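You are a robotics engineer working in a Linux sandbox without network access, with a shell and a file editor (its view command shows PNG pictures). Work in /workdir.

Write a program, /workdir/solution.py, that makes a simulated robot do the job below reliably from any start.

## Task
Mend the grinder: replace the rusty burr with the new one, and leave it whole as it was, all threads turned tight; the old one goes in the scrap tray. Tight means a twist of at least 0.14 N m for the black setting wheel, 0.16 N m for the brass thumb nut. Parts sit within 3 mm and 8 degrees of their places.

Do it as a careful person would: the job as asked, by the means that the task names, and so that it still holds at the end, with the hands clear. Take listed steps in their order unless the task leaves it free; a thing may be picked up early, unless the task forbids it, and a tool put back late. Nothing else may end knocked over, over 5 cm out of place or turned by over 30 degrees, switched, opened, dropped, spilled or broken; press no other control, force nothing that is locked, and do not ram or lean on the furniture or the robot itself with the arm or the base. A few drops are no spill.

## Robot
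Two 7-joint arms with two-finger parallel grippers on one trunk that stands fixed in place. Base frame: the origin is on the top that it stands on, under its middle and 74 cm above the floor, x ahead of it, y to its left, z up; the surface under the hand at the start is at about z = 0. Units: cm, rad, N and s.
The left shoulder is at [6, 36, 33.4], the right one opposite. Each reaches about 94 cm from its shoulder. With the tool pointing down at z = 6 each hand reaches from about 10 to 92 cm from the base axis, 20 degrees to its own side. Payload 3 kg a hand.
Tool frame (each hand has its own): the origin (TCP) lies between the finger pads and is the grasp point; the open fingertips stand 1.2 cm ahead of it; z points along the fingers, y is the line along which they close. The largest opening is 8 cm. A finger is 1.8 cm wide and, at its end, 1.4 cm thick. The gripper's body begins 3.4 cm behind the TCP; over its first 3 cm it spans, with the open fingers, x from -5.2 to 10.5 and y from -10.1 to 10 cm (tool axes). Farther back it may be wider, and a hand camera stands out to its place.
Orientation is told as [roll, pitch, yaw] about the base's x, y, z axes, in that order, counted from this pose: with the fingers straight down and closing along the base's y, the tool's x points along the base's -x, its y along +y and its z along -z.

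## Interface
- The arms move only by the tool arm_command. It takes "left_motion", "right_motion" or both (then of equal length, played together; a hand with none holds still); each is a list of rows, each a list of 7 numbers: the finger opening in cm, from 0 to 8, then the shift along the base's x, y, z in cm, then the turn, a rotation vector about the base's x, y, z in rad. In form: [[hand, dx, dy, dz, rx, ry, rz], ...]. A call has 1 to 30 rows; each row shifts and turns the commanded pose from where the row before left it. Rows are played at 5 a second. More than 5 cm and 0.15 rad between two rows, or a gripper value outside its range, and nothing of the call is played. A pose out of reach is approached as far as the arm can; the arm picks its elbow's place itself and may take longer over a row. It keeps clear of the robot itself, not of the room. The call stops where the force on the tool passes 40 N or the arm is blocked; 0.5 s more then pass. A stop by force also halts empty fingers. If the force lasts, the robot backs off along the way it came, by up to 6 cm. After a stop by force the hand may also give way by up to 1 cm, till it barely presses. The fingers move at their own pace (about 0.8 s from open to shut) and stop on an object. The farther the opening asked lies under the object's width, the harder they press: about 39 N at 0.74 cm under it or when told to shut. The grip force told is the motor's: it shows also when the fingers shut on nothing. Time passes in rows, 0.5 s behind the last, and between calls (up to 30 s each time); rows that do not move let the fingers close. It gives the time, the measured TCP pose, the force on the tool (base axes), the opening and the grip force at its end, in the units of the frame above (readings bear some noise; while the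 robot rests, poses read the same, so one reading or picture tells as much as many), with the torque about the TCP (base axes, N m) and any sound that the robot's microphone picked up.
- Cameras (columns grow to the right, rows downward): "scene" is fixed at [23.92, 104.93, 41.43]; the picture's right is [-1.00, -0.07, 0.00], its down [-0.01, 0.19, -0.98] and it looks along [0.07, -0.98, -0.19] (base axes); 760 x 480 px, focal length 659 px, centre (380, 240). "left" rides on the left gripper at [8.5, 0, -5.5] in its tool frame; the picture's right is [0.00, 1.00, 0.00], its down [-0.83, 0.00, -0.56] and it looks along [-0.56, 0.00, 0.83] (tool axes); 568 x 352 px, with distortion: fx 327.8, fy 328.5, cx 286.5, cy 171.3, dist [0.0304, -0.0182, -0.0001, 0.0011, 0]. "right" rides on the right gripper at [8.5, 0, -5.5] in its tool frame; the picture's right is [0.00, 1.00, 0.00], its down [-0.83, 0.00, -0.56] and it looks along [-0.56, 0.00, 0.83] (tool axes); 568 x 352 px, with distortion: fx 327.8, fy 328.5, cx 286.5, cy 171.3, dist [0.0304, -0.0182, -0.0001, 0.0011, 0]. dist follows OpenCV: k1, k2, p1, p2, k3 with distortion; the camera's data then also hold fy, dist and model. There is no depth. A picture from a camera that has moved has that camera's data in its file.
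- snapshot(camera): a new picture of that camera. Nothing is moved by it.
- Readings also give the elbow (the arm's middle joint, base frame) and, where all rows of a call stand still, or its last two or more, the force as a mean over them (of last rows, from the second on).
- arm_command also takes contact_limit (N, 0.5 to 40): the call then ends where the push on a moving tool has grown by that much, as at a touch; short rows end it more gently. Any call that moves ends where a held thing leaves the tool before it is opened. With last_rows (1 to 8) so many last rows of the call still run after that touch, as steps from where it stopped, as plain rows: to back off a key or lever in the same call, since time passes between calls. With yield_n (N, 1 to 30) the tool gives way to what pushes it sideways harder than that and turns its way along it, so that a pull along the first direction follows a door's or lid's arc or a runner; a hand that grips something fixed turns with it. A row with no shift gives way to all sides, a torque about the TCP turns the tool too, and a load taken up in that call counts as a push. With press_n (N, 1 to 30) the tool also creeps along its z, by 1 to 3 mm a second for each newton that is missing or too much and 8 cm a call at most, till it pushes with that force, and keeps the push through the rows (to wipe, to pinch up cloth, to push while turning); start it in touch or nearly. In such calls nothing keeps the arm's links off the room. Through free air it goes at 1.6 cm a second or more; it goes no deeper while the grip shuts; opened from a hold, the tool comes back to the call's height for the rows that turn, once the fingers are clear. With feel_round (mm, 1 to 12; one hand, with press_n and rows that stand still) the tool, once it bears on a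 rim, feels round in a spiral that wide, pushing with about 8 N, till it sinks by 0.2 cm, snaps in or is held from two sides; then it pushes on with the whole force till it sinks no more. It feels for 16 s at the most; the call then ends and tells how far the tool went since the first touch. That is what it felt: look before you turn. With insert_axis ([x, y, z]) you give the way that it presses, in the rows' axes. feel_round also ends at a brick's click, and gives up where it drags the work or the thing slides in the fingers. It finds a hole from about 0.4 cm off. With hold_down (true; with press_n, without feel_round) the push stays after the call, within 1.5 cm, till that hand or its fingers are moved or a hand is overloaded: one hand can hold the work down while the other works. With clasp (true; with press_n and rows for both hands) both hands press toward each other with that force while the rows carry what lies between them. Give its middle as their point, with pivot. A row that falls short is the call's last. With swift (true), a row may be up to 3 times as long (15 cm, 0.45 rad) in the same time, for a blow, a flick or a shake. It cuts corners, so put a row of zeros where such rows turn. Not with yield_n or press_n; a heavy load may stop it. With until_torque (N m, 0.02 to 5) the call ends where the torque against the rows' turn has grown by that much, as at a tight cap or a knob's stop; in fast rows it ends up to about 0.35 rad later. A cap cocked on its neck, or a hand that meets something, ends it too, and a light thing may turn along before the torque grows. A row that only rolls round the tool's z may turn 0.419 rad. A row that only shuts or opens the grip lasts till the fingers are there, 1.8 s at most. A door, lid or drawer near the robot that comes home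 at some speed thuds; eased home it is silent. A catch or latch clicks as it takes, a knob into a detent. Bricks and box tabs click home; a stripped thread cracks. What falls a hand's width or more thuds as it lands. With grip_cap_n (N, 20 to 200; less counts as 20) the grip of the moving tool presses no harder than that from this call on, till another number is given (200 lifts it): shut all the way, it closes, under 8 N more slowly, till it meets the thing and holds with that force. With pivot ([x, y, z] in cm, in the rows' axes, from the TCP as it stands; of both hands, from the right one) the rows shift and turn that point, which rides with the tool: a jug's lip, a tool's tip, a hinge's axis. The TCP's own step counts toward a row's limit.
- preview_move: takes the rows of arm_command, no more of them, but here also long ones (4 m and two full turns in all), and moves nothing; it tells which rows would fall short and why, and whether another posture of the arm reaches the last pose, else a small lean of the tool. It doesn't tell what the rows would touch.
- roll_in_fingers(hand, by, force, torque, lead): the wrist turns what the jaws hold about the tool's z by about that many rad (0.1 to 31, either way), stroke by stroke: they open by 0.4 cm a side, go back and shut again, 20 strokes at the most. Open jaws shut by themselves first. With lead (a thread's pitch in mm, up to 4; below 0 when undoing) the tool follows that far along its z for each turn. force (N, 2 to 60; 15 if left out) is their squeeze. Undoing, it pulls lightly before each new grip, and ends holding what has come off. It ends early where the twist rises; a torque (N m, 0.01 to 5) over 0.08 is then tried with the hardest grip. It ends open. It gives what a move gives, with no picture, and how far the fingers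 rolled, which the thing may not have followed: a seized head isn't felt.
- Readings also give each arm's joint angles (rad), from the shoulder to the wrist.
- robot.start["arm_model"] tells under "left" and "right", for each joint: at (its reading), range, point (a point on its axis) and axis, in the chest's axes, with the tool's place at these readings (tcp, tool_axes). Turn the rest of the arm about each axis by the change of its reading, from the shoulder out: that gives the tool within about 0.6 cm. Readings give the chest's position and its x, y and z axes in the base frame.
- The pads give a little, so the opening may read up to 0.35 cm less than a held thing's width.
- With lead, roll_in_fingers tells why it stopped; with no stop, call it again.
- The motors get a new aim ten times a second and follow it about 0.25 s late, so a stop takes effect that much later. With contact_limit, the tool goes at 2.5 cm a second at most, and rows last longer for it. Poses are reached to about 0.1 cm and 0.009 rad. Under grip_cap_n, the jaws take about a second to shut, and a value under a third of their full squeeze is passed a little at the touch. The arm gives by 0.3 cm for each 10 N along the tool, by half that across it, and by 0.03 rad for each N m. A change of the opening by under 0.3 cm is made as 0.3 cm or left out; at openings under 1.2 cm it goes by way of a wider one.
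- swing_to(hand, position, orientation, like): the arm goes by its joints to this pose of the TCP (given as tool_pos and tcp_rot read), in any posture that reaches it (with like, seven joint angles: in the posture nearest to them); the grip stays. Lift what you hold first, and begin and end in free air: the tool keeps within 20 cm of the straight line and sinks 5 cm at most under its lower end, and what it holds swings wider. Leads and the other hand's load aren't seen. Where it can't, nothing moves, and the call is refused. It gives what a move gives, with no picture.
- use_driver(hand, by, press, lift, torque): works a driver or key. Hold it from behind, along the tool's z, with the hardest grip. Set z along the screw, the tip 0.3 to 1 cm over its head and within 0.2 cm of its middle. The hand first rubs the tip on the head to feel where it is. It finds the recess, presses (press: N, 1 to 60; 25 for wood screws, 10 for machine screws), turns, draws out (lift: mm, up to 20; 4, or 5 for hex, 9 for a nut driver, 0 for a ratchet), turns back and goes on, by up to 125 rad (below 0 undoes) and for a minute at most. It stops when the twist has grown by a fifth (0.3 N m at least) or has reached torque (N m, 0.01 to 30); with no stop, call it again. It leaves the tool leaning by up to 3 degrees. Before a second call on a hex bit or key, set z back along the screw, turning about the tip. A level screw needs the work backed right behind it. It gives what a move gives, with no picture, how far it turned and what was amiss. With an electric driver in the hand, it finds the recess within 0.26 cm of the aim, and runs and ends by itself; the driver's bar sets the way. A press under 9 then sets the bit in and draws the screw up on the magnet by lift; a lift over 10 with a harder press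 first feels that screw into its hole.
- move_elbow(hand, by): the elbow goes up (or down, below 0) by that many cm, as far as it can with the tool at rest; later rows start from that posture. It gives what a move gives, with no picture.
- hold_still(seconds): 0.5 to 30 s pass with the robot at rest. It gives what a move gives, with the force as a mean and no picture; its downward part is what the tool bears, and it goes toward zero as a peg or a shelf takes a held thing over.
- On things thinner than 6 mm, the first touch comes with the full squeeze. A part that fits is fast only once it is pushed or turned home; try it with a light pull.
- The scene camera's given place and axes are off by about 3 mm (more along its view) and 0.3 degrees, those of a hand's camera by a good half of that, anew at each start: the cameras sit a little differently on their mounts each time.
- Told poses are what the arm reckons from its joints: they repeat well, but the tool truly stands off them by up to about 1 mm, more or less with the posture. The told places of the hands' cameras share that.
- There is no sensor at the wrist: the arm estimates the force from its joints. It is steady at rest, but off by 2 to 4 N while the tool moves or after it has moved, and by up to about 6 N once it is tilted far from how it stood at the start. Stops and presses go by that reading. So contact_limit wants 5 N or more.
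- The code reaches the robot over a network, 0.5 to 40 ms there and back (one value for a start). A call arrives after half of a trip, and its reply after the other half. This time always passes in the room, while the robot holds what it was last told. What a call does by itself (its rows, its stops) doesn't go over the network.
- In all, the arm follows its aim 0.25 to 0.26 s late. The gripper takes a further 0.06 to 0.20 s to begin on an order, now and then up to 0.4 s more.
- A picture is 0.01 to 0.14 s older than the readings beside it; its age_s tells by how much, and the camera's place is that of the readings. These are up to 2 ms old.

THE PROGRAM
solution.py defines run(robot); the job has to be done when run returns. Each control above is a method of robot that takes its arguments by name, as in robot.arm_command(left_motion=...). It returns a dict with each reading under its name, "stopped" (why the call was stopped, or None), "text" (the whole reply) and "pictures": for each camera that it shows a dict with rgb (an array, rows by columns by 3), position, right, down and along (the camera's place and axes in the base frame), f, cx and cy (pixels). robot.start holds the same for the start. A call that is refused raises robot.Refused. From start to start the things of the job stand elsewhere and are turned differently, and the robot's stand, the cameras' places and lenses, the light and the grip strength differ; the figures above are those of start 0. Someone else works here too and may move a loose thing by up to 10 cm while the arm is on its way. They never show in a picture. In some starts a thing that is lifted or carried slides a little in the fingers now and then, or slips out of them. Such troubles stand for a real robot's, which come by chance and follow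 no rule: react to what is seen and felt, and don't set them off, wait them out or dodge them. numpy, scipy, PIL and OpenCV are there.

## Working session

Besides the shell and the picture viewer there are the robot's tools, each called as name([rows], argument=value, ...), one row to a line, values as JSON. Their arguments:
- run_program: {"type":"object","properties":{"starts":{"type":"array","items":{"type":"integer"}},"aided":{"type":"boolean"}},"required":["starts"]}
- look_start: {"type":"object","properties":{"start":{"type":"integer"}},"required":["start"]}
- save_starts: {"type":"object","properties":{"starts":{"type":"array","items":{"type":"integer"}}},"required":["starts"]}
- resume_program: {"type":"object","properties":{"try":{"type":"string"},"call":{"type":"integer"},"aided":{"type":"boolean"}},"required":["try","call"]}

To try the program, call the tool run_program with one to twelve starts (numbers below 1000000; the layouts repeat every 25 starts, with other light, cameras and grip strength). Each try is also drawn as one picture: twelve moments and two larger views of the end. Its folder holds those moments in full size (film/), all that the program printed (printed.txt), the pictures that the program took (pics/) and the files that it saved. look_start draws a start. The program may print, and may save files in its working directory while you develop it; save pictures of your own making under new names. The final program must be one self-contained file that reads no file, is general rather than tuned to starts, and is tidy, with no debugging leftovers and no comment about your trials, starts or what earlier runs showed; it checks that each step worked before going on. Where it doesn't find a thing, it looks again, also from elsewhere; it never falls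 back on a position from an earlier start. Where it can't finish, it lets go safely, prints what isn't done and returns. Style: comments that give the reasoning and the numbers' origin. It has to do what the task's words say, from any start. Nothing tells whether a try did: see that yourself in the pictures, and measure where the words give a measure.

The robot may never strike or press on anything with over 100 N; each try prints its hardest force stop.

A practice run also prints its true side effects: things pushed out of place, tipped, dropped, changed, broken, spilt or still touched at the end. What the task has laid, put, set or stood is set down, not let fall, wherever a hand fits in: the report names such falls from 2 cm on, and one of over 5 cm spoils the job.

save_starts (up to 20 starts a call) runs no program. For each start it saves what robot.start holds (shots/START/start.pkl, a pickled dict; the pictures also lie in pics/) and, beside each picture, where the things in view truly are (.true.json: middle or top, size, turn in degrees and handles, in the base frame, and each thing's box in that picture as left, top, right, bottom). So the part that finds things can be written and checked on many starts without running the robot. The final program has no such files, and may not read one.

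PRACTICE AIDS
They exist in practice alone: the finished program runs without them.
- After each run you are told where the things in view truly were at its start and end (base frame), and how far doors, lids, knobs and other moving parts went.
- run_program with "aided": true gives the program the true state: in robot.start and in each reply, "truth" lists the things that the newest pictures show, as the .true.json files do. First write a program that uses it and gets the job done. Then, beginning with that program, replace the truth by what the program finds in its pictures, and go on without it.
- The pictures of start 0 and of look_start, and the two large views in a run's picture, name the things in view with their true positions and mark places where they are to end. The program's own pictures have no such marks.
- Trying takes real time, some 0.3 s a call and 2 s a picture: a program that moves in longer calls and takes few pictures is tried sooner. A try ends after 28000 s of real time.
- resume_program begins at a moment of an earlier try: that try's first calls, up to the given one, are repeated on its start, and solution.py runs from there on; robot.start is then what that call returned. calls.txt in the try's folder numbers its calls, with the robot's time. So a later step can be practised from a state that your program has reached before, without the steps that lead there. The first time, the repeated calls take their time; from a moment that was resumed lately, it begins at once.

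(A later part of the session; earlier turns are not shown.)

```bash
cd /workdir; cat dev/src/d_arm.py
```

```text
# ------------------------------------------------------------------------------------------------
# Arms
# ------------------------------------------------------------------------------------------------

TOOL_DOWN = np.diag([-1.0, 1.0, -1.0])  # the tool's axes at roll = pitch = yaw = 0
ROW_TURN = 0.14  # a row may turn 0.15 rad ...
ROW_ROLL = 0.418  # ... or 0.419 rad if it only rolls about the tool's z
CALL_ROWS = 30
HIGH = 46.0  # the hands start at up to this height, so the room is free there
LEANS = (-0.7, 1.15)  # the hand leans no farther, to keep the wrist off the table


@dataclass
class Pose:
    """A pose of the tool.  Its fingers always close along a level line.

    yaw is the heading of the side that faces away from the camera; it counts on past a half
    turn, as the wrist does.  lean tips the gripper's body toward that side and so lifts the camera.
    """
    tcp: np.ndarray
    yaw: float
    lean: float = 0.0

    @property
    def turn(self):
        return turn_about(UP, self.yaw) @ turn_about([0, 1, 0], self.lean) @ TOOL_DOWN

    def near(self, other):
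        return np.linalg.norm(self.tcp - other.tcp) + abs(self.yaw - other.yaw) + abs(self.lean - other.lean) < 0.01

    def shifted(self, shift):
        return Pose(self.tcp + shift, self.yaw, self.lean)

    def at_height(self, z):
        return self.shifted((z - self.tcp[2]) * UP)


class Arm:
    """One arm: its readings, what it can reach, and its moves."""

    def __init__(self, robot, side):
        self.robot, self.side = robot, side
        self.outward = 1.0 if side == 'left' else -1.0
        self.reply = robot.start
        self.load = None  # the part in the fingers
        self.span = 0.0  # the width at which they last shut
        self.mount = np.zeros(6)  # shift and turn by which the camera sits off its told place
        self.cast = None  # the camera's colour cast
        self.opening = min(self.reading('width'), 8.0)
        model = robot.start['arm_model'][side]
        shoulder, elbow, wrist = np.array(model['point'])[[0, 3, 4]]
        tool_z = self.turn[:, 2]
        self.shoulder = shoulder + robot.start['chest position']
        self.upper_arm = np.linalg.norm(elbow - shoulder)
        self.forearm = np.linalg.norm(wrist - elbow)
        self.hand_length = (model['tcp'] - wrist) @ tool_z
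        self.wrist_offset = np.linalg.norm(np.cross(model['tcp'] - wrist, tool_z))
        self.roll_middle = np.mean(model['range'][6])
        self.roll_span = np.ptp(model['range'][6]) / 2
        self.resume()

    def reading(self, name):
        return self.reply[f'{self.side}_{name}']

    @property
    def tcp(self):
        return np.array(self.reading('tool_pos'))

    @property
    def turn(self):
        return Rotation.from_euler('xyz', self.reading('tcp_rot')).as_matrix() @ TOOL_DOWN

    def resume(self):
        """Count on from the measured pose, as the robot does after a stop."""
        self.aim = self.tcp, self.turn
        x, y, z = self.turn.T
        yaw = np.arctan2(-y[0], y[1])
        self.pose = self.make_pose(self.tcp, yaw, np.arctan2(x[2], -z[2]))

    def bearing(self, point):
        return np.arctan2(point[1] - self.shoulder[1], point[0] - self.shoulder[0])

    def middle_yaw(self, point):
        """The yaw that has joint 7 in the middle of its range."""
        return self.bearing(point) + self.outward * self.roll_middle

    def make_pose(self, tcp, yaw, lean=0.0):
        """The pose with its yaw counted the way round that the wrist can get there."""
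        middle = self.middle_yaw(tcp)
        return Pose(np.array(tcp, float), middle + wrap(yaw - middle), lean)

    def posture(self, pose):
        """Roughly: elbow, wrist and flange with the elbow up, and the least slack of the joints (rad).

        The wrist's centre lies beside the tool's axis, toward the forearm, and the forearm's
        slope follows from the wrist's centre; a few rounds settle both.  Joint 6 bends 0.58 rad
        past straight, so the wrist keeps its side till the forearm is about that much steeper.
        """
        x, _, z = pose.turn.T
        flange = pose.tcp - self.hand_length * z
        along = heading(self.bearing(flange))
        for _ in range(4):
            beside = unit(along - (along @ z) * z)
            wrist = flange - self.wrist_offset * beside
            span = np.linalg.norm(wrist - self.shoulder)
            corner = (span ** 2 + self.forearm ** 2 - self.upper_arm ** 2) / (2 * span * self.forearm)
            slope = np.arcsin((wrist[2] - self.shoulder[2]) / span) - np.arccos(np.clip(corner, -1, 1))
            out = heading(self.bearing(wrist))
            along = np.cos(slope + 0.3) * out + np.sin(slope + 0.3) * UP
        elbow = wrist - self.forearm * (np.cos(slope) * out + np.sin(slope) * UP)
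        roll = -self.outward * np.arctan2(np.cross(beside, -x) @ z, -beside @ x)
        slack = min(self.roll_span - abs(wrap(roll - self.roll_middle)),
                    np.arccos(np.clip(along @ z, -1, 1)) - 0.1,  # joint 6's stop
                    (span - 21) / 10,  # the elbow's stop, at about 20 cm from the shoulder
                    (self.upper_arm + self.forearm - 0.7 - span) / 6)  # stretched out
        return np.array([elbow, wrist, flange]), slack

    def line(self, goal, step):
        """Poses on the straight way from the last asked pose to the goal."""
        start = self.pose
        swing = np.hypot(goal.yaw - start.yaw, goal.lean - start.lean)
        count = int(max(np.linalg.norm(goal.tcp - start.tcp) / step, swing / ROW_TURN)) + 1
        return [Pose(start.tcp + k * (goal.tcp - start.tcp), start.yaw + k * (goal.yaw - start.yaw),
                     start.lean + k * (goal.lean - start.lean))
                for k in np.arange(1, count + 1) / count]

    def polar(self, pose):
        """A pose as reach and bearing from the shoulder, height, yaw and lean."""
        return np.array([apart(pose.tcp, self.shoulder), self.bearing(pose.tcp), pose.tcp[2], pose.yaw, pose.lean])

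    def from_polar(self, reach, bearing, z, yaw, lean=0.0):
        return Pose(self.shoulder * [1, 1, 0] + reach * heading(bearing) + z * UP, yaw, lean)

    def arc(self, start, goal, step=4.0):
        """Poses on a curve round the shoulder; unlike a line it never cuts in toward the arm."""
        a, b = self.polar(start), self.polar(goal)
        length = np.linalg.norm((b - a)[:3] * [1, max(a[0], b[0]), 1])
        count = int(max(length / step, np.linalg.norm((b - a)[3:]) / ROW_TURN)) + 1
        return [self.from_polar(*values) for values in np.linspace(a, b, count + 1)[1:]]

    def rows(self, poses):
        """Rows through the poses, rounded as the robot rounds them, and the aim they end at."""
        (tcp, turn), rows = self.aim, []
        for pose in poses:
            shift = np.round(pose.tcp - tcp, 2)
            swing = np.round(Rotation.from_matrix(pose.turn @ turn.T).as_rotvec(), 3)
            tcp, turn = tcp + shift, turn_about(swing, 1) @ turn
            rows.append([self.opening, *shift, *swing])
        return rows, (tcp, turn)

    def can_play(self, poses):
        """Ask the robot whether it could follow the poses; it knows its own body best."""
        poses = poses[::-(len(poses) // CALL_ROWS + 1)][::-1]
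        reply = self.robot.preview_move(**{f'{self.side}_motion': np.array(self.rows(poses)[0]).tolist()})
        return f'{self.side} hand would fall short' not in reply

    def command(self, rows, **options):
        """Play rows; True if they ran to their end.  Raises Lost if the load has gone."""
        self.reply = self.robot.arm_command(**{f'{self.side}_motion': np.array(rows, float).tolist()}, **options)
        stopped = self.reply['stopped']
        if stopped or 'press_n' in options:
            self.resume()
        if self.load and self.reading('width') < self.span / 2:
            lost, self.load = self.load, None
            lost.follow(self)
            raise Lost(f'the {lost.name} slipped out of the fingers', lost)
        return not stopped

    def play(self, poses, **options):
        for first in range(0, len(poses), CALL_ROWS):
            batch = poses[first:first + CALL_ROWS]
            rows, self.aim = self.rows(batch)
            self.pose = batch[-1]
            if not self.command(rows, **options):
                return False
        return True

    def move(self, goal, step=3.0, **options):
        return self.play(self.line(goal, step), **options)

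    def shift(self, by, step=3.0, **options):
        return self.move(self.pose.shifted(by), step, **options)

    def settle(self, goal):
        """Go to a pose close by, and trim off the millimetre by which the arm may miss it."""
        self.move(goal, 1.0)
        for _ in range(2):
            miss = goal.tcp - self.tcp
            if np.linalg.norm(miss[:2]) < 0.025 and abs(miss[2]) < 0.06:
                break
            self.shift(miss)

    def stretch_out(self, bearing, z):
        """Reach out level, with the shoulder facing the hand and the upper arm leaning toward it."""
        tcp = self.from_polar(60, bearing, z, bearing).tcp
        self.reply = self.robot.swing_to(hand=self.side, position=tcp.tolist(), orientation=[0, 0, float(bearing)],
                                         like=[float(-self.outward * bearing), 0.1, 0, 1.6, 0, 1.3, 0])
        self.resume()

    def raise_elbow(self):
        """The arm lets its elbow drift outward, or swings it there at a tight spot; posture() has it up."""
        if np.linalg.norm(self.posture(self.pose)[0][0] - self.reading('elbow')) > 9:
            self.reply = self.robot.move_elbow(hand=self.side, by=30)

    def look(self):
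        return View(self.robot.snapshot(camera=self.side)['pictures'][self.side], self)

    def open(self, opening):
        self.load, self.opening = None, opening
        self.command([[opening] + [0] * 6])

    def release(self):
        self.open(min(self.reading('width') + 1.0, 8.0))

    def grip(self, part, squeeze=40.0):
        """Shut the fingers on a part with at most that force."""
        self.opening = 0.0
        self.command([[0] * 7], grip_cap_n=squeeze)
        self.span = self.reading('width')
        # The pads give by 0.35 cm at most; a fallen part may be caught anywhere, but is nowhere under 1.2 cm.
        if self.span < 0.8 or (abs(self.span - part.width) > 0.35 and not part.tumbled):
            raise Lost(f'the fingers did not shut on the {part.name}', part)

    def roll(self, yaw, rise=0.0):
        """Roll the upright tool about its own axis to a yaw, in the longest rows allowed."""
        count = int(abs(yaw - self.pose.yaw) / ROW_ROLL) + 1
        turns = np.diff(np.round(np.linspace(0, yaw - self.pose.yaw, count + 1), 3))
        rises = np.diff(np.round(np.linspace(0, rise, count + 1), 2))
        self.aim = self.aim[0] + rises.sum() * UP, turn_about(UP, turns.sum()) @ self.aim[1]
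        self.pose = Pose(self.pose.tcp + rises.sum() * UP, self.pose.yaw + turns.sum())
        return self.command([[self.opening, 0, 0, dz, 0, 0, a] for dz, a in zip(rises, turns)])

    def feel_down(self, reach, force):
        """Press the load down and feel round in a spiral (reach in mm) till it finds its hole."""
        self.command([[0] * 7] * 2, press_n=force, feel_round=reach, insert_axis=[0, 0, -1])


def hand_boxes(opening):
    """The gripper as boxes in the tool's axes: rows of (lower corner, upper corner)."""
    gap = opening / 2
    boxes = [[(-2.1, -10.2, -5.0), (2.1, 10.2, -3.4)],  # the palm's narrow front
             [(-3.2, -10.4, -10.5), (3.2, 10.4, -4.8)],  # its body
             [(-5.2, -3.0, -10.0), (-3.0, 3.0, -4.3)],  # the box on its back
             [(7.0, -2.5, -9.0), (10.6, 2.5, -3.6)],  # the camera
             [(3.0, -2.5, -11.5), (9.5, 2.5, -6.5)]]  # the camera's bracket
    for side in (-1, 1):
        for thick, z0, z1 in ((1.4, -1.0, 1.2), (2.7, -3.4, -1.0)):  # a finger's end and its root
            y0, y1 = sorted([side * gap, side * (gap + thick)])
            boxes.append([(-0.95, y0, z0), (0.95, y1, z1)])
    return np.array(boxes)


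def hand_corners(opening):
    return np.array([corner for box in hand_boxes(opening) for corner in itertools.product(*box.T)])


def hand_depth(ups):
    """How far the gripper reaches under the TCP, with a millimetre to spare, given the way up in its axes."""
    return 0.1 - (hand_corners(0.0) @ ups.T).min(0)


def landing_leans(part):
    """Leans at which to set a held part down, and how far from upright each leaves it.

    The first raises it most, the second just enough to tip it the same way, and the third is the
    easiest for the arm.  The camera on one side and the box on the other limit the lean near the
    table; a fallen part is let go of from up to 1.2 cm if that is what it takes.
    """
    leans = np.append(np.linspace(*LEANS, 60), np.clip(part.upright_lean(), *LEANS))
    ups = np.column_stack([np.sin(leans), 0 * leans, -np.cos(leans)])
    falls = np.maximum(hand_depth(ups) - part.depth(ups), 0)
    tilts = np.arccos(np.clip(ups @ part.in_hand[1][:, 2], -1, 1))
    heights = part.depth(ups) + ups @ (part.in_hand[0] + part.in_hand[1] @ part.shape.cloud.mean(0))  # of its middle
    costs = (np.maximum(tilts - 0.3, 0) + 0.2 * tilts + 0.08 * falls + 0.02 * heights + 0.01 * np.abs(leans),
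             np.abs(leans - 0.2) + 10 * part.resting_tilt(tilts + 0.05), np.abs(leans - 0.2))
    best = [np.argmin(np.where(falls < 1.2, cost, np.inf)) for cost in costs]
    return leans[best], tilts[best]


def trunk_balls(working, idle):
    """The robot's post, the arms' bases and the idle upper arm as balls: rows of (x, y, z, radius)."""
    balls = [(0, 0, 3, 5.2), (1.5, 0, 9, 5), (-6, 0, 10, 5)]
    balls += [(-0.23 * (z - 10), 0, z, 3.2) for z in range(14, 80, 4)]
    for arm, height in ((working, 30), (idle, 70)):
        x, y, _ = arm.shoulder
        balls += [(x, y, z, 6) for z in range(15, height, 5)] + [(x - 9, y, 2, 9)]
        # The foot, with the margin that the robot keeps from it: 11 cm round up to 15 cm high.
        balls += [(*point, 3.5) for z in (2, 7, 11.5) for point in circle(7.5, z, count=14) + [x, y, 0]]
        side = heading(arm.bearing(arm.tcp) + np.pi / 2)
        balls += [(*(arm.shoulder + k * side), 6.2) for k in (-7.5, -4, 0, 4, 7.5)]
    return np.array(balls, float)


class Room:
    """How much room one arm has at a pose, among balls that stand for all else."""

    PLENTY = 4.0
    THICKNESS = np.array([[5.5], [6.0], [6.0], [5.0], [4.5], [4.0]])  # the radii of the links

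    def __init__(self, arm, balls, opening, load=None):
        self.corners = hand_corners(opening)
        self.bodies = [(np.zeros(3), np.eye(3), hand_boxes(opening))]  # place and axes on the tool, and boxes in those axes
        if load:
            self.bodies.append((*load.in_hand, np.array([[corners.min(0), corners.max(0)] for corners in load.shape.corners])))
        self.arm, self.balls = arm, balls

    def clearance(self, pose):
        """The least gap to anything, in cm; below zero if the pose is out of reach."""
        (elbow, wrist, flange), slack = self.arm.posture(pose)
        turn = pose.turn
        if slack < 0.1 or pose.tcp[2] + (self.corners @ turn[2]).min() < -0.05:
            return 10 * min(slack - 0.1, 0.0) - 0.1
        centres, radii = self.balls[:, :3], self.balls[:, 3]
        gaps = [self.PLENTY]
        near = np.linalg.norm(centres - pose.tcp, axis=1) - radii < 21
        for place, axes, boxes in self.bodies if near.any() else ():
            local = (((centres[near] - pose.tcp) @ turn - place) @ axes)[:, None]
            outside = np.maximum(np.maximum(boxes[:, 0] - local, local - boxes[:, 1]), 0)
            gaps.append((np.sqrt((outside ** 2).sum(2).min(1)) - radii[near]).min())
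        # The forearm reaches round the wrist on the trunk's side, 13 cm out; when the elbow drifts,
        # that bulge swings back by up to 0.4 rad.
        z = turn[:, 2]
        bulge = wrist + 8.5 * self.arm.outward * unit(np.cross(z, flange - wrist))
        swung = flange + turn_about(z, 0.4 * self.arm.outward) @ (bulge - flange)
        ends = np.array([(pose.tcp - 15 * z, flange - 4 * z), (flange, wrist), (wrist, elbow),
                         (wrist, bulge), (bulge, swung), (bulge, (wrist + elbow) / 2)])
        runs, offsets = ends[:, 1] - ends[:, 0], centres - ends[:, :1]
        along = (offsets @ runs[..., None])[..., 0]
        shares = np.clip(along / (runs ** 2).sum(1)[:, None], 0, 1)
        squares = (offsets ** 2).sum(2) - 2 * shares * along + shares ** 2 * (runs ** 2).sum(1)[:, None]
        return min(*gaps, (np.sqrt(np.abs(squares)) - radii - self.THICKNESS).min())

    def merit(self, pose):
        """Rates a pose to work at, coming from above: room counts first, then slack in the joints."""
        gap = self.clearance(pose)
        for rise in (4, 8):
            if gap > 0.2:
                gap = min(gap, self.clearance(pose.shifted(rise * UP)))
        if gap <= 0.2:
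            return -np.inf
        return 2 * np.sqrt(gap) + 3 * min(self.arm.posture(pose)[1], 0.6)


class Route:
    """The clear ways of a hand from where it is to a goal, each as a list of corners."""

    def __init__(self, arm, room, goal):
        self.arm, self.room, self.start, self.goal = arm, room, arm.pose, goal
        self.tightest = min(room.clearance(self.start) - 0.05, 0.2)

    def clear(self, a, b):
        """A way keeps 0.9 cm from things, and 0.2 cm over its ends; it may leave a start that is tighter."""
        for pose in self.arm.arc(a, b, 2.0)[::-1]:
            over = min(apart(pose.tcp, self.start.tcp) + 5 * abs(pose.yaw - self.start.yaw),
                       apart(pose.tcp, self.goal.tcp) + 5 * abs(pose.yaw - self.goal.yaw)) < 1.0
            leaving = np.linalg.norm(pose.tcp - self.start.tcp) < 5.0 and self.tightest < 0.2
            if self.room.clearance(pose) < (self.tightest if leaving else 0.2 if over else 0.9):
                return False
        return True

    def plain(self):
        """Ways up, across and down, short ones first.

        Across is either straight round the shoulder, with the hand turning early, evenly or late,
        or by a detour that swings nearer to the shoulder or farther from it.
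        """
        arm, start, goal, ways = self.arm, self.start, self.goal, []
        low, high = sorted([start.tcp[2], goal.tcp[2]])
        bearing, sweep = arm.bearing(start.tcp), arm.bearing(goal.tcp) - arm.bearing(start.tcp)
        detours = [[], [Pose(goal.tcp, start.yaw + sweep, start.lean)], [Pose(start.tcp, goal.yaw - sweep, goal.lean)]]
        for reach, roll in itertools.product((32, 40, 48), np.linspace(start.yaw, goal.yaw - sweep, 3)):
            detours.append([arm.from_polar(reach, bearing + k * sweep, 0, roll + k * sweep) for k in (0.2, 0.8)])
            detours.append([arm.from_polar(reach, (bearing + sweep / 2) / 2, 0, roll + sweep / 2)])
        for z in (*np.arange(high, max(high, HIGH) + 0.1, 3.0), *np.arange(high - 3, max(low, 20), -3.0)):
            for detour in detours:
                corners = [pose.at_height(z) for pose in (start, *detour, goal)]
                length = sum(apart(a.tcp, b.tcp) for a, b in zip(corners, corners[1:]))
                ways.append((length + 2 * abs(z - high) + 5 * len(detour), [start, *corners, goal]))
        for _, corners in sorted(ways, key=lambda way: way[0]):
            if all(self.clear(a, b) for a, b in list(zip(corners, corners[1:]))[::-1]):
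                yield corners

    def winding(self):
        """Ways through a net of free poses, strewn round both ends and between them, for tight places."""
        ends = np.array([self.arm.polar(self.start), self.arm.polar(self.goal)])
        scale = np.array([1, 45, 1, 10, 15])  # about how far the hand moves for each
        dice = np.random.default_rng(0)
        shares = dice.uniform(-0.5, 1.5, (900, 1)).clip(0, 1)
        strewn = ends[0] + shares * (ends[1] - ends[0]) + dice.normal(0, 1, (900, 5)) * dice.uniform(1, 14, (900, 1)) / scale
        strewn[:, 2] += dice.uniform(0, 1, 900) ** 3 * (HIGH - strewn[:, 2])
        free = (node for node in strewn if node[2] > 6 and self.room.clearance(self.arm.from_polar(*node)) > 1.5)
        nodes = np.array([*ends, *itertools.islice(free, 250)])
        poses = [self.arm.from_polar(*node) for node in nodes]
        costs = 3 + np.linalg.norm((nodes[:, None] - nodes) * scale, axis=2) ** 1.2
        checked = set()
        for _ in range(300):  # take the shortest way, and strike out its first hop that is not clear
            before = dijkstra(costs, indices=1, return_predecessors=True)[1]
            if before[0] < 0:
                return
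            way = [0]
            while way[-1] != 1:
                way.append(before[way[-1]])
            for a, b in zip(way, way[1:]):
                if (a, b) not in checked and not self.clear(poses[a], poses[b]):
                    break
                checked.add((a, b))
            else:
                yield [poses[index] for index in way]
                a, b = way[len(way) // 2 - 1], way[len(way) // 2]
            costs[a, b] = costs[b, a] = np.inf
```

```bash
cd /workdir; sed -n 1,400p dev/src/e_job.py
```

```text
# ------------------------------------------------------------------------------------------------
# The job
# ------------------------------------------------------------------------------------------------

YAWS = np.arange(24) * TURN / 24
STRAIGHT_DOWN = np.radians(34)  # the lean at which a hand's camera looks straight down
TRIES = 12  # for bringing one part to one place; relays and rightings count too
SEEN = 0.4  # edges suit the right pose by 0.45 to 0.8, and bare table by under 0.35
LUMP = 0.5  # a part scores 0.6 or more as a lump, the table's grain and other things' edges under 0.4
KNOWN = 0.58  # edges and colour together, of a part that is searched for
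FOUND = 0.75  # the merit that find() gives a thing in its right place is 0.85 or more


class Job:
    def __init__(self, robot):
        self.robot = robot
        self.arms = [Arm(robot, 'left'), Arm(robot, 'right')]
        self.grinder, self.tray, self.board = Thing('grinder', BODY), Thing('scrap tray', TRAY), Thing('board', BOARD)
        self.parts = make_parts()
        self.nut, self.crank, self.wheel, self.hopper, self.rusty, self.new = self.parts
        self.table = None
        self.missing = []  # things that are to be searched for
        self.working = None  # the arm that is out over the table
        self.mechanic = None  # the arm that works on the stack from above

    def steps(self):
        stack = [self.nut, self.crank, self.wheel, self.hopper]
        yield 'find the things', self.survey
        for part in stack:
            yield f'take off the {part.name}', lambda part=part: self.bring(part, self.table_poses)
        yield 'put the rusty burr in the tray', lambda: self.bring(self.rusty, self.tray_poses)
        for part in [self.new] + stack[::-1]:
            yield f'put on the {part.name}' + ' tight' * (part.pitch > 0), lambda part=part: self.bring(part, self.shaft_poses)
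        yield 'check the work', self.check

    def other(self, arm):
        return self.arms[arm is self.arms[0]]

    # -- where things are

    def restack(self):
        """Make the grinder's shape carry the parts that are on it, and give those their places."""
        self.grinder.shape = BODY
        for part in self.parts:
            if part.mounted:
                self.grinder.shape = self.grinder.shape.carrying(part.shape, part.seat + part.rise)
                if self.grinder.place is not None:
                    part.stand(self.grinder.place + (part.seat + part.rise) * UP, self.grinder.yaw)

    def things(self, *but):
        """What is known to stand about."""
        away = self.missing + [arm.load for arm in self.arms]
        loose = [part for part in self.parts if not part.mounted and part not in away]
        return [thing for thing in (self.grinder, self.tray, self.board, *loose)
                if thing.place is not None and thing not in but]

    def on_floor(self, spots):
        """The spots, each at the level of what stands there."""
        spots = spots * [1, 1, 0]
        for thing, half, level in ((self.board, 4.6, 0.6), (self.tray, 5.2, 0.4), (self.grinder, 5.5, 7.04)):
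            spots[np.abs((spots - thing.place) @ thing.turn)[:, :2].max(1) < half, 2] = level
        return spots

    def room(self, arm, opening, *but, load=None):
        points = np.vstack([thing.world(thing.shape.cloud) for thing in self.things(*but, load)] + [self.table.walls])
        balls = np.vstack([np.pad(points, ((0, 0), (0, 1))), trunk_balls(arm, self.other(arm))])
        return Room(arm, balls, opening, load)

    # -- moving about

    def travel(self, arm, goal):
        """Take the hand to a pose by a short way that is clear; False if there is none."""
        arm.raise_elbow()
        route = Route(arm, self.room(arm, arm.span if arm.load else arm.opening, load=arm.load), goal)
        for corners in itertools.chain(itertools.islice(route.plain(), 8), itertools.islice(route.winding(), 3)):
            legs = [arm.arc(a, b) for a, b in zip(corners, corners[1:]) if not a.near(b)]
            if legs and not arm.can_play(sum(legs, [])):
                continue
            for leg in legs:
                if not arm.play(leg):
                    raise Lost(f'the {arm.side} arm met something on its way')
                arm.raise_elbow()
            return True
        return False

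    def travel_to_best(self, arm, poses, rise):
        """Go to above the first of the poses that can be reached, and give that pose."""
        for pose in poses[:12]:
            above = pose.at_height(rise(pose.tcp[2]))
            if self.travel(arm, above) and arm.can_play(arm.line(pose, 3.0)):
                return pose
        raise NoWay(f'the {arm.side} arm finds no way there')

    def swing(self, arm, stations):
        """Take an empty hand, high up, through stations given as bearing and reach from its shoulder."""
        for bearing, reach in stations:
            if not self.travel(arm, arm.from_polar(reach, bearing, HIGH + 2, bearing)):
                raise Stuck(f'the {arm.side} arm cannot swing round')

    def rest(self, arm):
        """Swing an arm round, folded, and unfold it with its back to the grinder.

        The shoulder is much broader than deep, so that leaves the other hand the most room.
        """
        away = arm.outward * np.clip(np.pi + arm.outward * arm.bearing(self.grinder.place), 1.6, 2.4)
        self.swing(arm, [(-0.25 * arm.outward, 30), (away, 30)])
        arm.stretch_out(away, HIGH + 2)

    def use(self, arm):
        if arm is not self.working:
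            self.rest(self.working)
            self.swing(arm, [(arm.bearing(arm.tcp), 30), (-0.25 * arm.outward, 30)])
            self.working = arm

    # -- choosing how to hold and where to put

    @staticmethod
    def ranked(arm, rated):
        """The usable ones of (merit, pose) pairs, best first; less turning of the wrist breaks ties."""
        rated = [(merit - 0.15 * abs(pose.yaw - arm.pose.yaw), pose) for merit, pose in rated if merit > -np.inf]
        return [pose for _, pose in sorted(rated, key=lambda pair: -pair[0])]

    def stroke(self, arm, part):
        """The longest range of yaws through which the hand can turn a threaded part."""
        room = self.room(arm, part.opening, self.grinder)
        tcp = self.grinder.place + (part.seat + part.grip) * UP
        yaws = arm.middle_yaw(tcp) + np.linspace(-2.5, 2.5, 51)
        runs, count = ndimage.label([room.clearance(Pose(tcp, yaw)) > 1.0 for yaw in yaws])
        if not count:
            raise NoWay(f'there is no room to turn the {part.name}')
        return yaws[runs == np.argmax(np.bincount(runs)[1:]) + 1][[0, -1]]

    def rate_grasps(self, arm, part, for_shaft):
        """(merit, pose) pairs for gripping a part; for_shaft, only in ways with which it can go on there."""
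        if part.mounted and part.pitch:  # best at the beginning of a stroke
            return [(-yaw, Pose(part.place + part.grip * UP, yaw)) for yaw in np.linspace(*self.stroke(arm, part), 5)]
        under = self.grinder if part.mounted else self.board if apart(part.place, self.board.place) < 7 else None
        # The palm would meet the shaft's top, so a burr goes on and off it in a leaning hand.
        # Otherwise the hand leans only to keep away from something close by.
        leans = [part.lean] if part.mounted or for_shaft else [0.0, -0.3, 0.4, 0.8]
        rated = [] if part.fallen else self.rate_upright(arm, part, self.room(arm, part.opening, part, under), leans)
        if for_shaft:
            at_shaft = None
            for index, (merit, pose) in enumerate(rated):
                if part.holds or at_shaft is None:
                    part.hold(pose)
                    at_shaft = max(merit for merit, _ in self.rate_shaft(arm, part))
                rated[index] = min(merit, at_shaft) + 0.5 * merit, pose
        elif not rated and not part.mounted:
            rated = [(merit - 4, pose) for merit, pose in self.rate_anyhow(arm, part, self.room(arm, part.opening, under))]
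        return rated

    @staticmethod
    def rate_upright(arm, part, room, leans):
        """Grasps of an upright part about its axis."""
        rated = []
        for lean, hold in itertools.product(leans, part.holds or YAWS):
            on_board = 0.3 < part.place[2] < 1  # which has a rim
            height = max(part.grip, hand_depth(Pose(UP, 0.0, lean).turn[2]) + 0.25 * on_board)
            pose = arm.make_pose(part.place + height * UP, part.yaw - hold, lean)
            merit = room.merit(pose) - (3 + 2 * abs(lean)) * (lean != leans[0])
            if part.shape is CRANK:  # best squarely across the bar, with the knob away from the camera
                merit -= 4 * abs(wrap(hold, np.pi)) + 3 * (np.cos(hold) < 0)
            if merit > -np.inf:
                rated.append((merit, pose))
        return rated

    @staticmethod
    def rate_anyhow(arm, part, room, quarters=range(4), skews=(0.0, -0.25, 0.25, -0.5, 0.5)):
        """Grasps of a part as it lies, rated by how far leaning the other way then raises it.

        Gripped across its axis it goes from its side to upright, or from upside down to its side.
        Gripped by its ends it stays as it lies, but can be taken out of a tight place.
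        """
        x, y, z = part.turn[:, 2]
        floor = part.world(part.shape.extremes)[:, 2].min()
        rated = []
        for quarter, askew in itertools.product(quarters, skews):
            yaw = np.arctan2(y, x) + quarter * TURN / 4 + askew
            handles = part.handles if quarter % 2 == 0 or abs(z) > 0.95 else [part.shape.corners[0].mean(0) * UP]
            for handle, lean in itertools.product(handles, np.linspace(*LEANS, 19)):
                turn = Pose(UP, yaw, lean).turn
                tcp = part.world(handle) - 0.4 * turn[:, 2]  # toward the fingertips, where the hand is freer to lean
                lift = max(floor + hand_depth(turn[2]) + 0.15 * (floor > 0.3) - tcp[2], 0)
                pose = arm.make_pose(tcp + lift * UP, yaw, lean)
                merit = room.merit(pose) if lift < 0.35 else -np.inf
                if merit > -np.inf:
                    part.hold(pose)
                    merit -= 8 * max(landing_leans(part)[1][0], 0.2) + 0.5 * abs(lean - 0.3) + 4 * abs(askew) * (abs(z) < 0.95)
                    rated.append((merit, pose))
        return rated

    def seated(self, arm, part, yaw, height):
        """The pose in which the hand holds a part upright on the shaft's line, at that height."""
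        lean = part.upright_lean()
        if part.holds:  # the part's own yaw counts, so the hand's follows from it
            ahead = Pose(UP, 0.0, lean).turn @ part.in_hand[1][:, 0]
            yaw = self.grinder.yaw - np.arctan2(ahead[1], ahead[0])
        return arm.make_pose(self.grinder.place + height * UP - Pose(UP, yaw, lean).turn @ part.in_hand[0], yaw, lean)

    def rate_shaft(self, arm, part):
        room = self.room(arm, part.width + 1, self.grinder, load=part)
        poses = [self.seated(arm, part, yaw, part.seat + part.entry) for yaw in ([0.0] if part.holds else YAWS)]
        return [(min(room.merit(pose), room.merit(pose.shifted((SHAFT_TOP - part.seat - 6) * UP)) if part.lean else np.inf), pose)
                for pose in poses]

    def shaft_poses(self, arm, part):
        return self.ranked(arm, self.rate_shaft(arm, part))

    @staticmethod
    def landing(arm, part, spot, yaw, lean):
        """The pose in which the held part, or else the hand, just comes down to a spot."""
        turn = Pose(UP, yaw, lean).turn
        offset = np.append(turn[:2] @ part.in_hand[0], -max(part.depth(turn[2]), hand_depth(turn[2])))
        return arm.make_pose(spot - offset, yaw, lean)

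    def tray_poses(self, arm, part):
        """A leaning hand is low at its back; so near the rim it leans less, and the burr rocks upright."""
        room = self.room(arm, part.width + 1, load=part)
        rated = []
        for lean in {round(np.clip(part.upright_lean(), 0, most), 2) for most in (0.0, 0.3, 0.55)}:
            for yaw in self.tray.yaw + YAWS:
                pose = self.landing(arm, part, self.tray.place + 0.4 * UP, yaw, lean)
                rated.append((room.merit(pose) + lean, pose))
        return self.ranked(arm, rated)

    def table_poses(self, arm, part, heir=None):
        """Poses that stand a part on free table near the grinder, where the heir can take it up for the shaft."""
        heir = heir or (self.mechanic if not part.lean else arm)
        spots = self.table.cells[ndimage.binary_erosion(self.table.top, iterations=4)]
        away = lambda point: np.hypot(*(spots - point).T[:2])
        scores = 0.5 * np.minimum(self.table.gap(spots), 14) - 0.25 * np.maximum(away(self.grinder.place), 19)
        for user in {arm, heir}:
            scores -= 0.4 * np.maximum(np.abs(away(user.shoulder) - 50) - 12, 0)
        # The gripper is 21 cm long: count room up to 11 cm from all that stands about, and 14 from the robot.
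        bounds = [(thing.world(thing.shape.cloud.mean(0)), np.ptp(thing.shape.cloud[:, 0]) / 2, 11) for thing in self.things(part)]
        bounds += [(np.zeros(3), 7, 14)] + [(user.shoulder, 11, 14) for user in self.arms]
        for middle, radius, plenty in bounds:
            scores += np.where(away(middle) > radius + 5, 0.4 * np.minimum(away(middle) - radius, plenty), -np.inf)
        room, heirs_room = self.room(arm, part.opening, load=part), self.room(heir, part.opening, part)
        leans = np.unique(landing_leans(part)[0][:3 if part.tumbled else 1])
        retraced = heir is arm and abs(part.lean - leans[0]) < 0.1 and not part.tumbled  # taken up as it is put down
        rated, good = [], 0
        for index, lean in itertools.product(peaks(scores, spots, 70, 4.0), leans):
            poses = [self.landing(arm, part, spots[index], yaw, lean) for yaw in YAWS]
            handles = spots[index] + [pose.turn @ part.in_hand[1] @ part.handles[0] for pose in poses]  # the crank's is far out
            poses = self.ranked(arm, [(room.merit(pose), pose) for pose, gap in zip(poses, self.table.gap(handles)) if gap > 4])
            for _ in range(2 if retraced else 4):
                if poses:
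                    outlook = 0.0 if retraced else self.outlook(heir, heirs_room, part, poses[0])
                    rated.append((scores[index] + room.merit(poses[0]) + outlook, poses[0]))
                    good += outlook > -4
                    poses = [pose for pose in poses if abs(pose.yaw - poses[0].yaw) > 0.7]
            if good >= 12 * len(leans) or len(rated) >= 150:
                break
        return self.ranked(arm, rated)

    def outlook(self, arm, room, part, pose):
        """How upright a part that is let go of at a pose ends, and how well an arm could take it up.

        The third best grasp counts, as the robot may refuse some.
        """
        part = replace(part)
        part.follow(pose)
        bonus = 8 * part.tumbled - 3 * part.tilt  # less can be asked of a part that has fallen
        part.come_to_rest(part.place * [1, 1, 0])
        if part.fallen:
            rated = [(merit - 4, pose) for merit, pose in self.rate_anyhow(arm, part, room, (0, 2), (0.0,))]
        else:
            rated = self.rate_upright(arm, part, room, [part.lean])
        return sorted([-25.0] * 3 + [merit for merit, _ in rated])[-3] + bonus - 6 * part.tilt

    def choose(self, part, goal, barred):
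        """The arm that takes a part on, its grasps, and where it puts the part.

        If no arm reaches both the part and the goal, one stands it down for the other;
        and a fallen part is stood up first.
        """
        first = self.working if part.lean else self.mechanic
        arms = sorted(self.arms, key=lambda arm: arm is not first)
        for arm in arms if not part.fallen else ():
            if (arm, 'take') in barred or (arm, 'put') in barred or (goal == self.shaft_poses and not part.lean and arm is not first):
                continue
            grasps = self.ranked(arm, self.rate_grasps(arm, part, goal == self.shaft_poses))
            if grasps:
                part.hold(grasps[0])
                if goal(arm, part):
                    return arm, grasps, goal
        rated = {arm: self.rate_grasps(arm, part, False) for arm in arms if (arm, 'take') not in barred}
        if any(rated.values()):
            arm = max(rated, key=lambda arm: max([-np.inf] + [merit for merit, _ in rated[arm]]) + 3 * (arm is first))
            turn = Pose(UP, 0.0, part.lean).turn
            part.in_hand = -part.grip * turn[2], turn.T  # as it will be held once it stands elsewhere
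            heirs = [heir for heir in arms[::-1] if (heir, 'put') not in barred and goal(heir, replace(part, tumbled=False))]
            heir = self.mechanic if self.mechanic in heirs or not heirs else heirs[0]
            return arm, self.ranked(arm, rated[arm]), lambda *how: self.table_poses(*how, heir)
        raise Stuck(f'no hand can get at the {part.name}')

    # -- taking and putting

    def bring(self, part, goal):
        """Take a part from wherever it is to the goal, starting afresh when something is amiss."""
        barred = set()  # what the robot has refused, though the rough model of the arms allows it
        for _ in range(TRIES):
            try:
                self.recover(barred)
                if self.is_at(part, goal):
                    return
                arm, grasps, target = self.choose(part, goal, barred)
                self.use(arm)
                self.take(arm, part, grasps)
                barred -= {(arm, 'take') for arm in self.arms}
                if target == self.shaft_poses:
                    return self.put_on_shaft(arm, part)
                self.set_down(arm, part, target)
            except Lost as trouble:
                print(f'Trying again: {trouble}.')
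                if isinstance(trouble, NoWay):
                    barred.add((self.working, 'put' if self.working.load else 'take'))
                elif trouble.thing and trouble.thing not in self.missing:
                    self.missing.append(trouble.thing)
        raise Stuck(f'the {part.name} did not get there in {TRIES} tries')

    def is_at(self, part, goal):
        """Whether a part, as last seen, stands on the table or lies in the tray, if that is the goal."""
        if part.mounted or goal == self.shaft_poses:
            return False
        level = self.on_floor(part.place[None])[0, 2]
        return level == 0.4 if goal == self.tray_poses else level < 1 and not part.fallen

    def recover(self, barred):
        """Stand down what the hand still holds, and search for what is missing."""
        arm = self.working
        self.stand_down(arm, self.other(arm) if (arm, 'put') in barred else None)
        if self.missing:
            self.withdraw(arm)
        while self.missing:
            self.search(self.missing[-1])
            self.missing.pop()

    def withdraw(self, arm):
        """Open the fingers and lift them over the parts on the table, or over the stack if they are at it."""
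        arm.open(min(max(arm.opening, arm.reading('width') + 1.0, 4.0), 8.0))
        at_shaft = self.grinder.place is not None and apart(arm.tcp, self.grinder.place) < 8 and arm.tcp[2] > self.hopper.seat
        arm.move(arm.pose.at_height(max(arm.pose.tcp[2], SHAFT_TOP + 4.2 if at_shaft else 9.0)), 1.5)

    def stand_down(self, arm, heir=None):
        if arm.load:
            self.draw_off(arm)
            self.set_down(arm, arm.load, lambda *how: self.table_poses(*how, heir))

    def reach_for(self, arm, part, grasps):
        """Bring the open fingers round a part.  It may be moved at any time, so look till the last."""
        arm.open(part.opening)
        watched = self.grinder if part.mounted else part
        grasp = self.travel_to_best(arm, grasps, lambda z: max(z + 4, SHAFT_TOP + 4.2) if part.mounted else z + 6)
        place, turn = part.place, part.turn
        for rise in (arm.pose.tcp[2] - grasp.tcp[2], 0.0):
            if not rise and not arm.move(pose, 0.5, contact_limit=8):
                raise Lost(f'the fingers met something on their way to the {part.name}', part)
            self.see(arm, watched)
            swing = Rotation.from_matrix(part.turn @ turn.T).as_rotvec()[2] * (not part.round)
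            pose = Pose(part.place + turn_about(UP, swing) @ (grasp.tcp - place), grasp.yaw + swing, grasp.lean).at_height(grasp.tcp[2])
            if apart(pose.tcp, grasp.tcp) > 1.0 or abs(swing) > 0.25:
                raise Lost(f'the {part.name} has moved')
            if rise:
                arm.move(pose.shifted(rise * UP))
        arm.settle(pose)

    def take(self, arm, part, grasps):
        self.reach_for(arm, part, grasps)
        part.hold(arm)
        if part.mounted and part.pitch:
            self.unscrew(arm, part)
        else:
            arm.grip(part)
        arm.load = part
        part.hold(arm)
        if not part.tumbled:
            part.in_hand[0][1] = 0.0  # the fingers have centred it
        if part.mounted:
            part.mounted = False
            self.restack()
            self.draw_off(arm)
        else:
            arm.shift(3 * UP)

    def draw_off(self, arm):
        """Lift the load till it is clear of the shaft, gently, for the grinder stands loose."""
        arm.load.follow(arm)
        rise = SHAFT_TOP + 1.3 - arm.load.place[2]
        if rise <= 0 or apart(arm.load.place, self.grinder.place) > 2:
            return
        top = arm.pose.shifted(rise * UP)
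        for _ in range(4):
            if arm.move(top, 0.5, contact_limit=10):
                return
            arm.shift(-0.2 * UP)
        raise Stuck(f'the {arm.load.name} sticks on the shaft')
```

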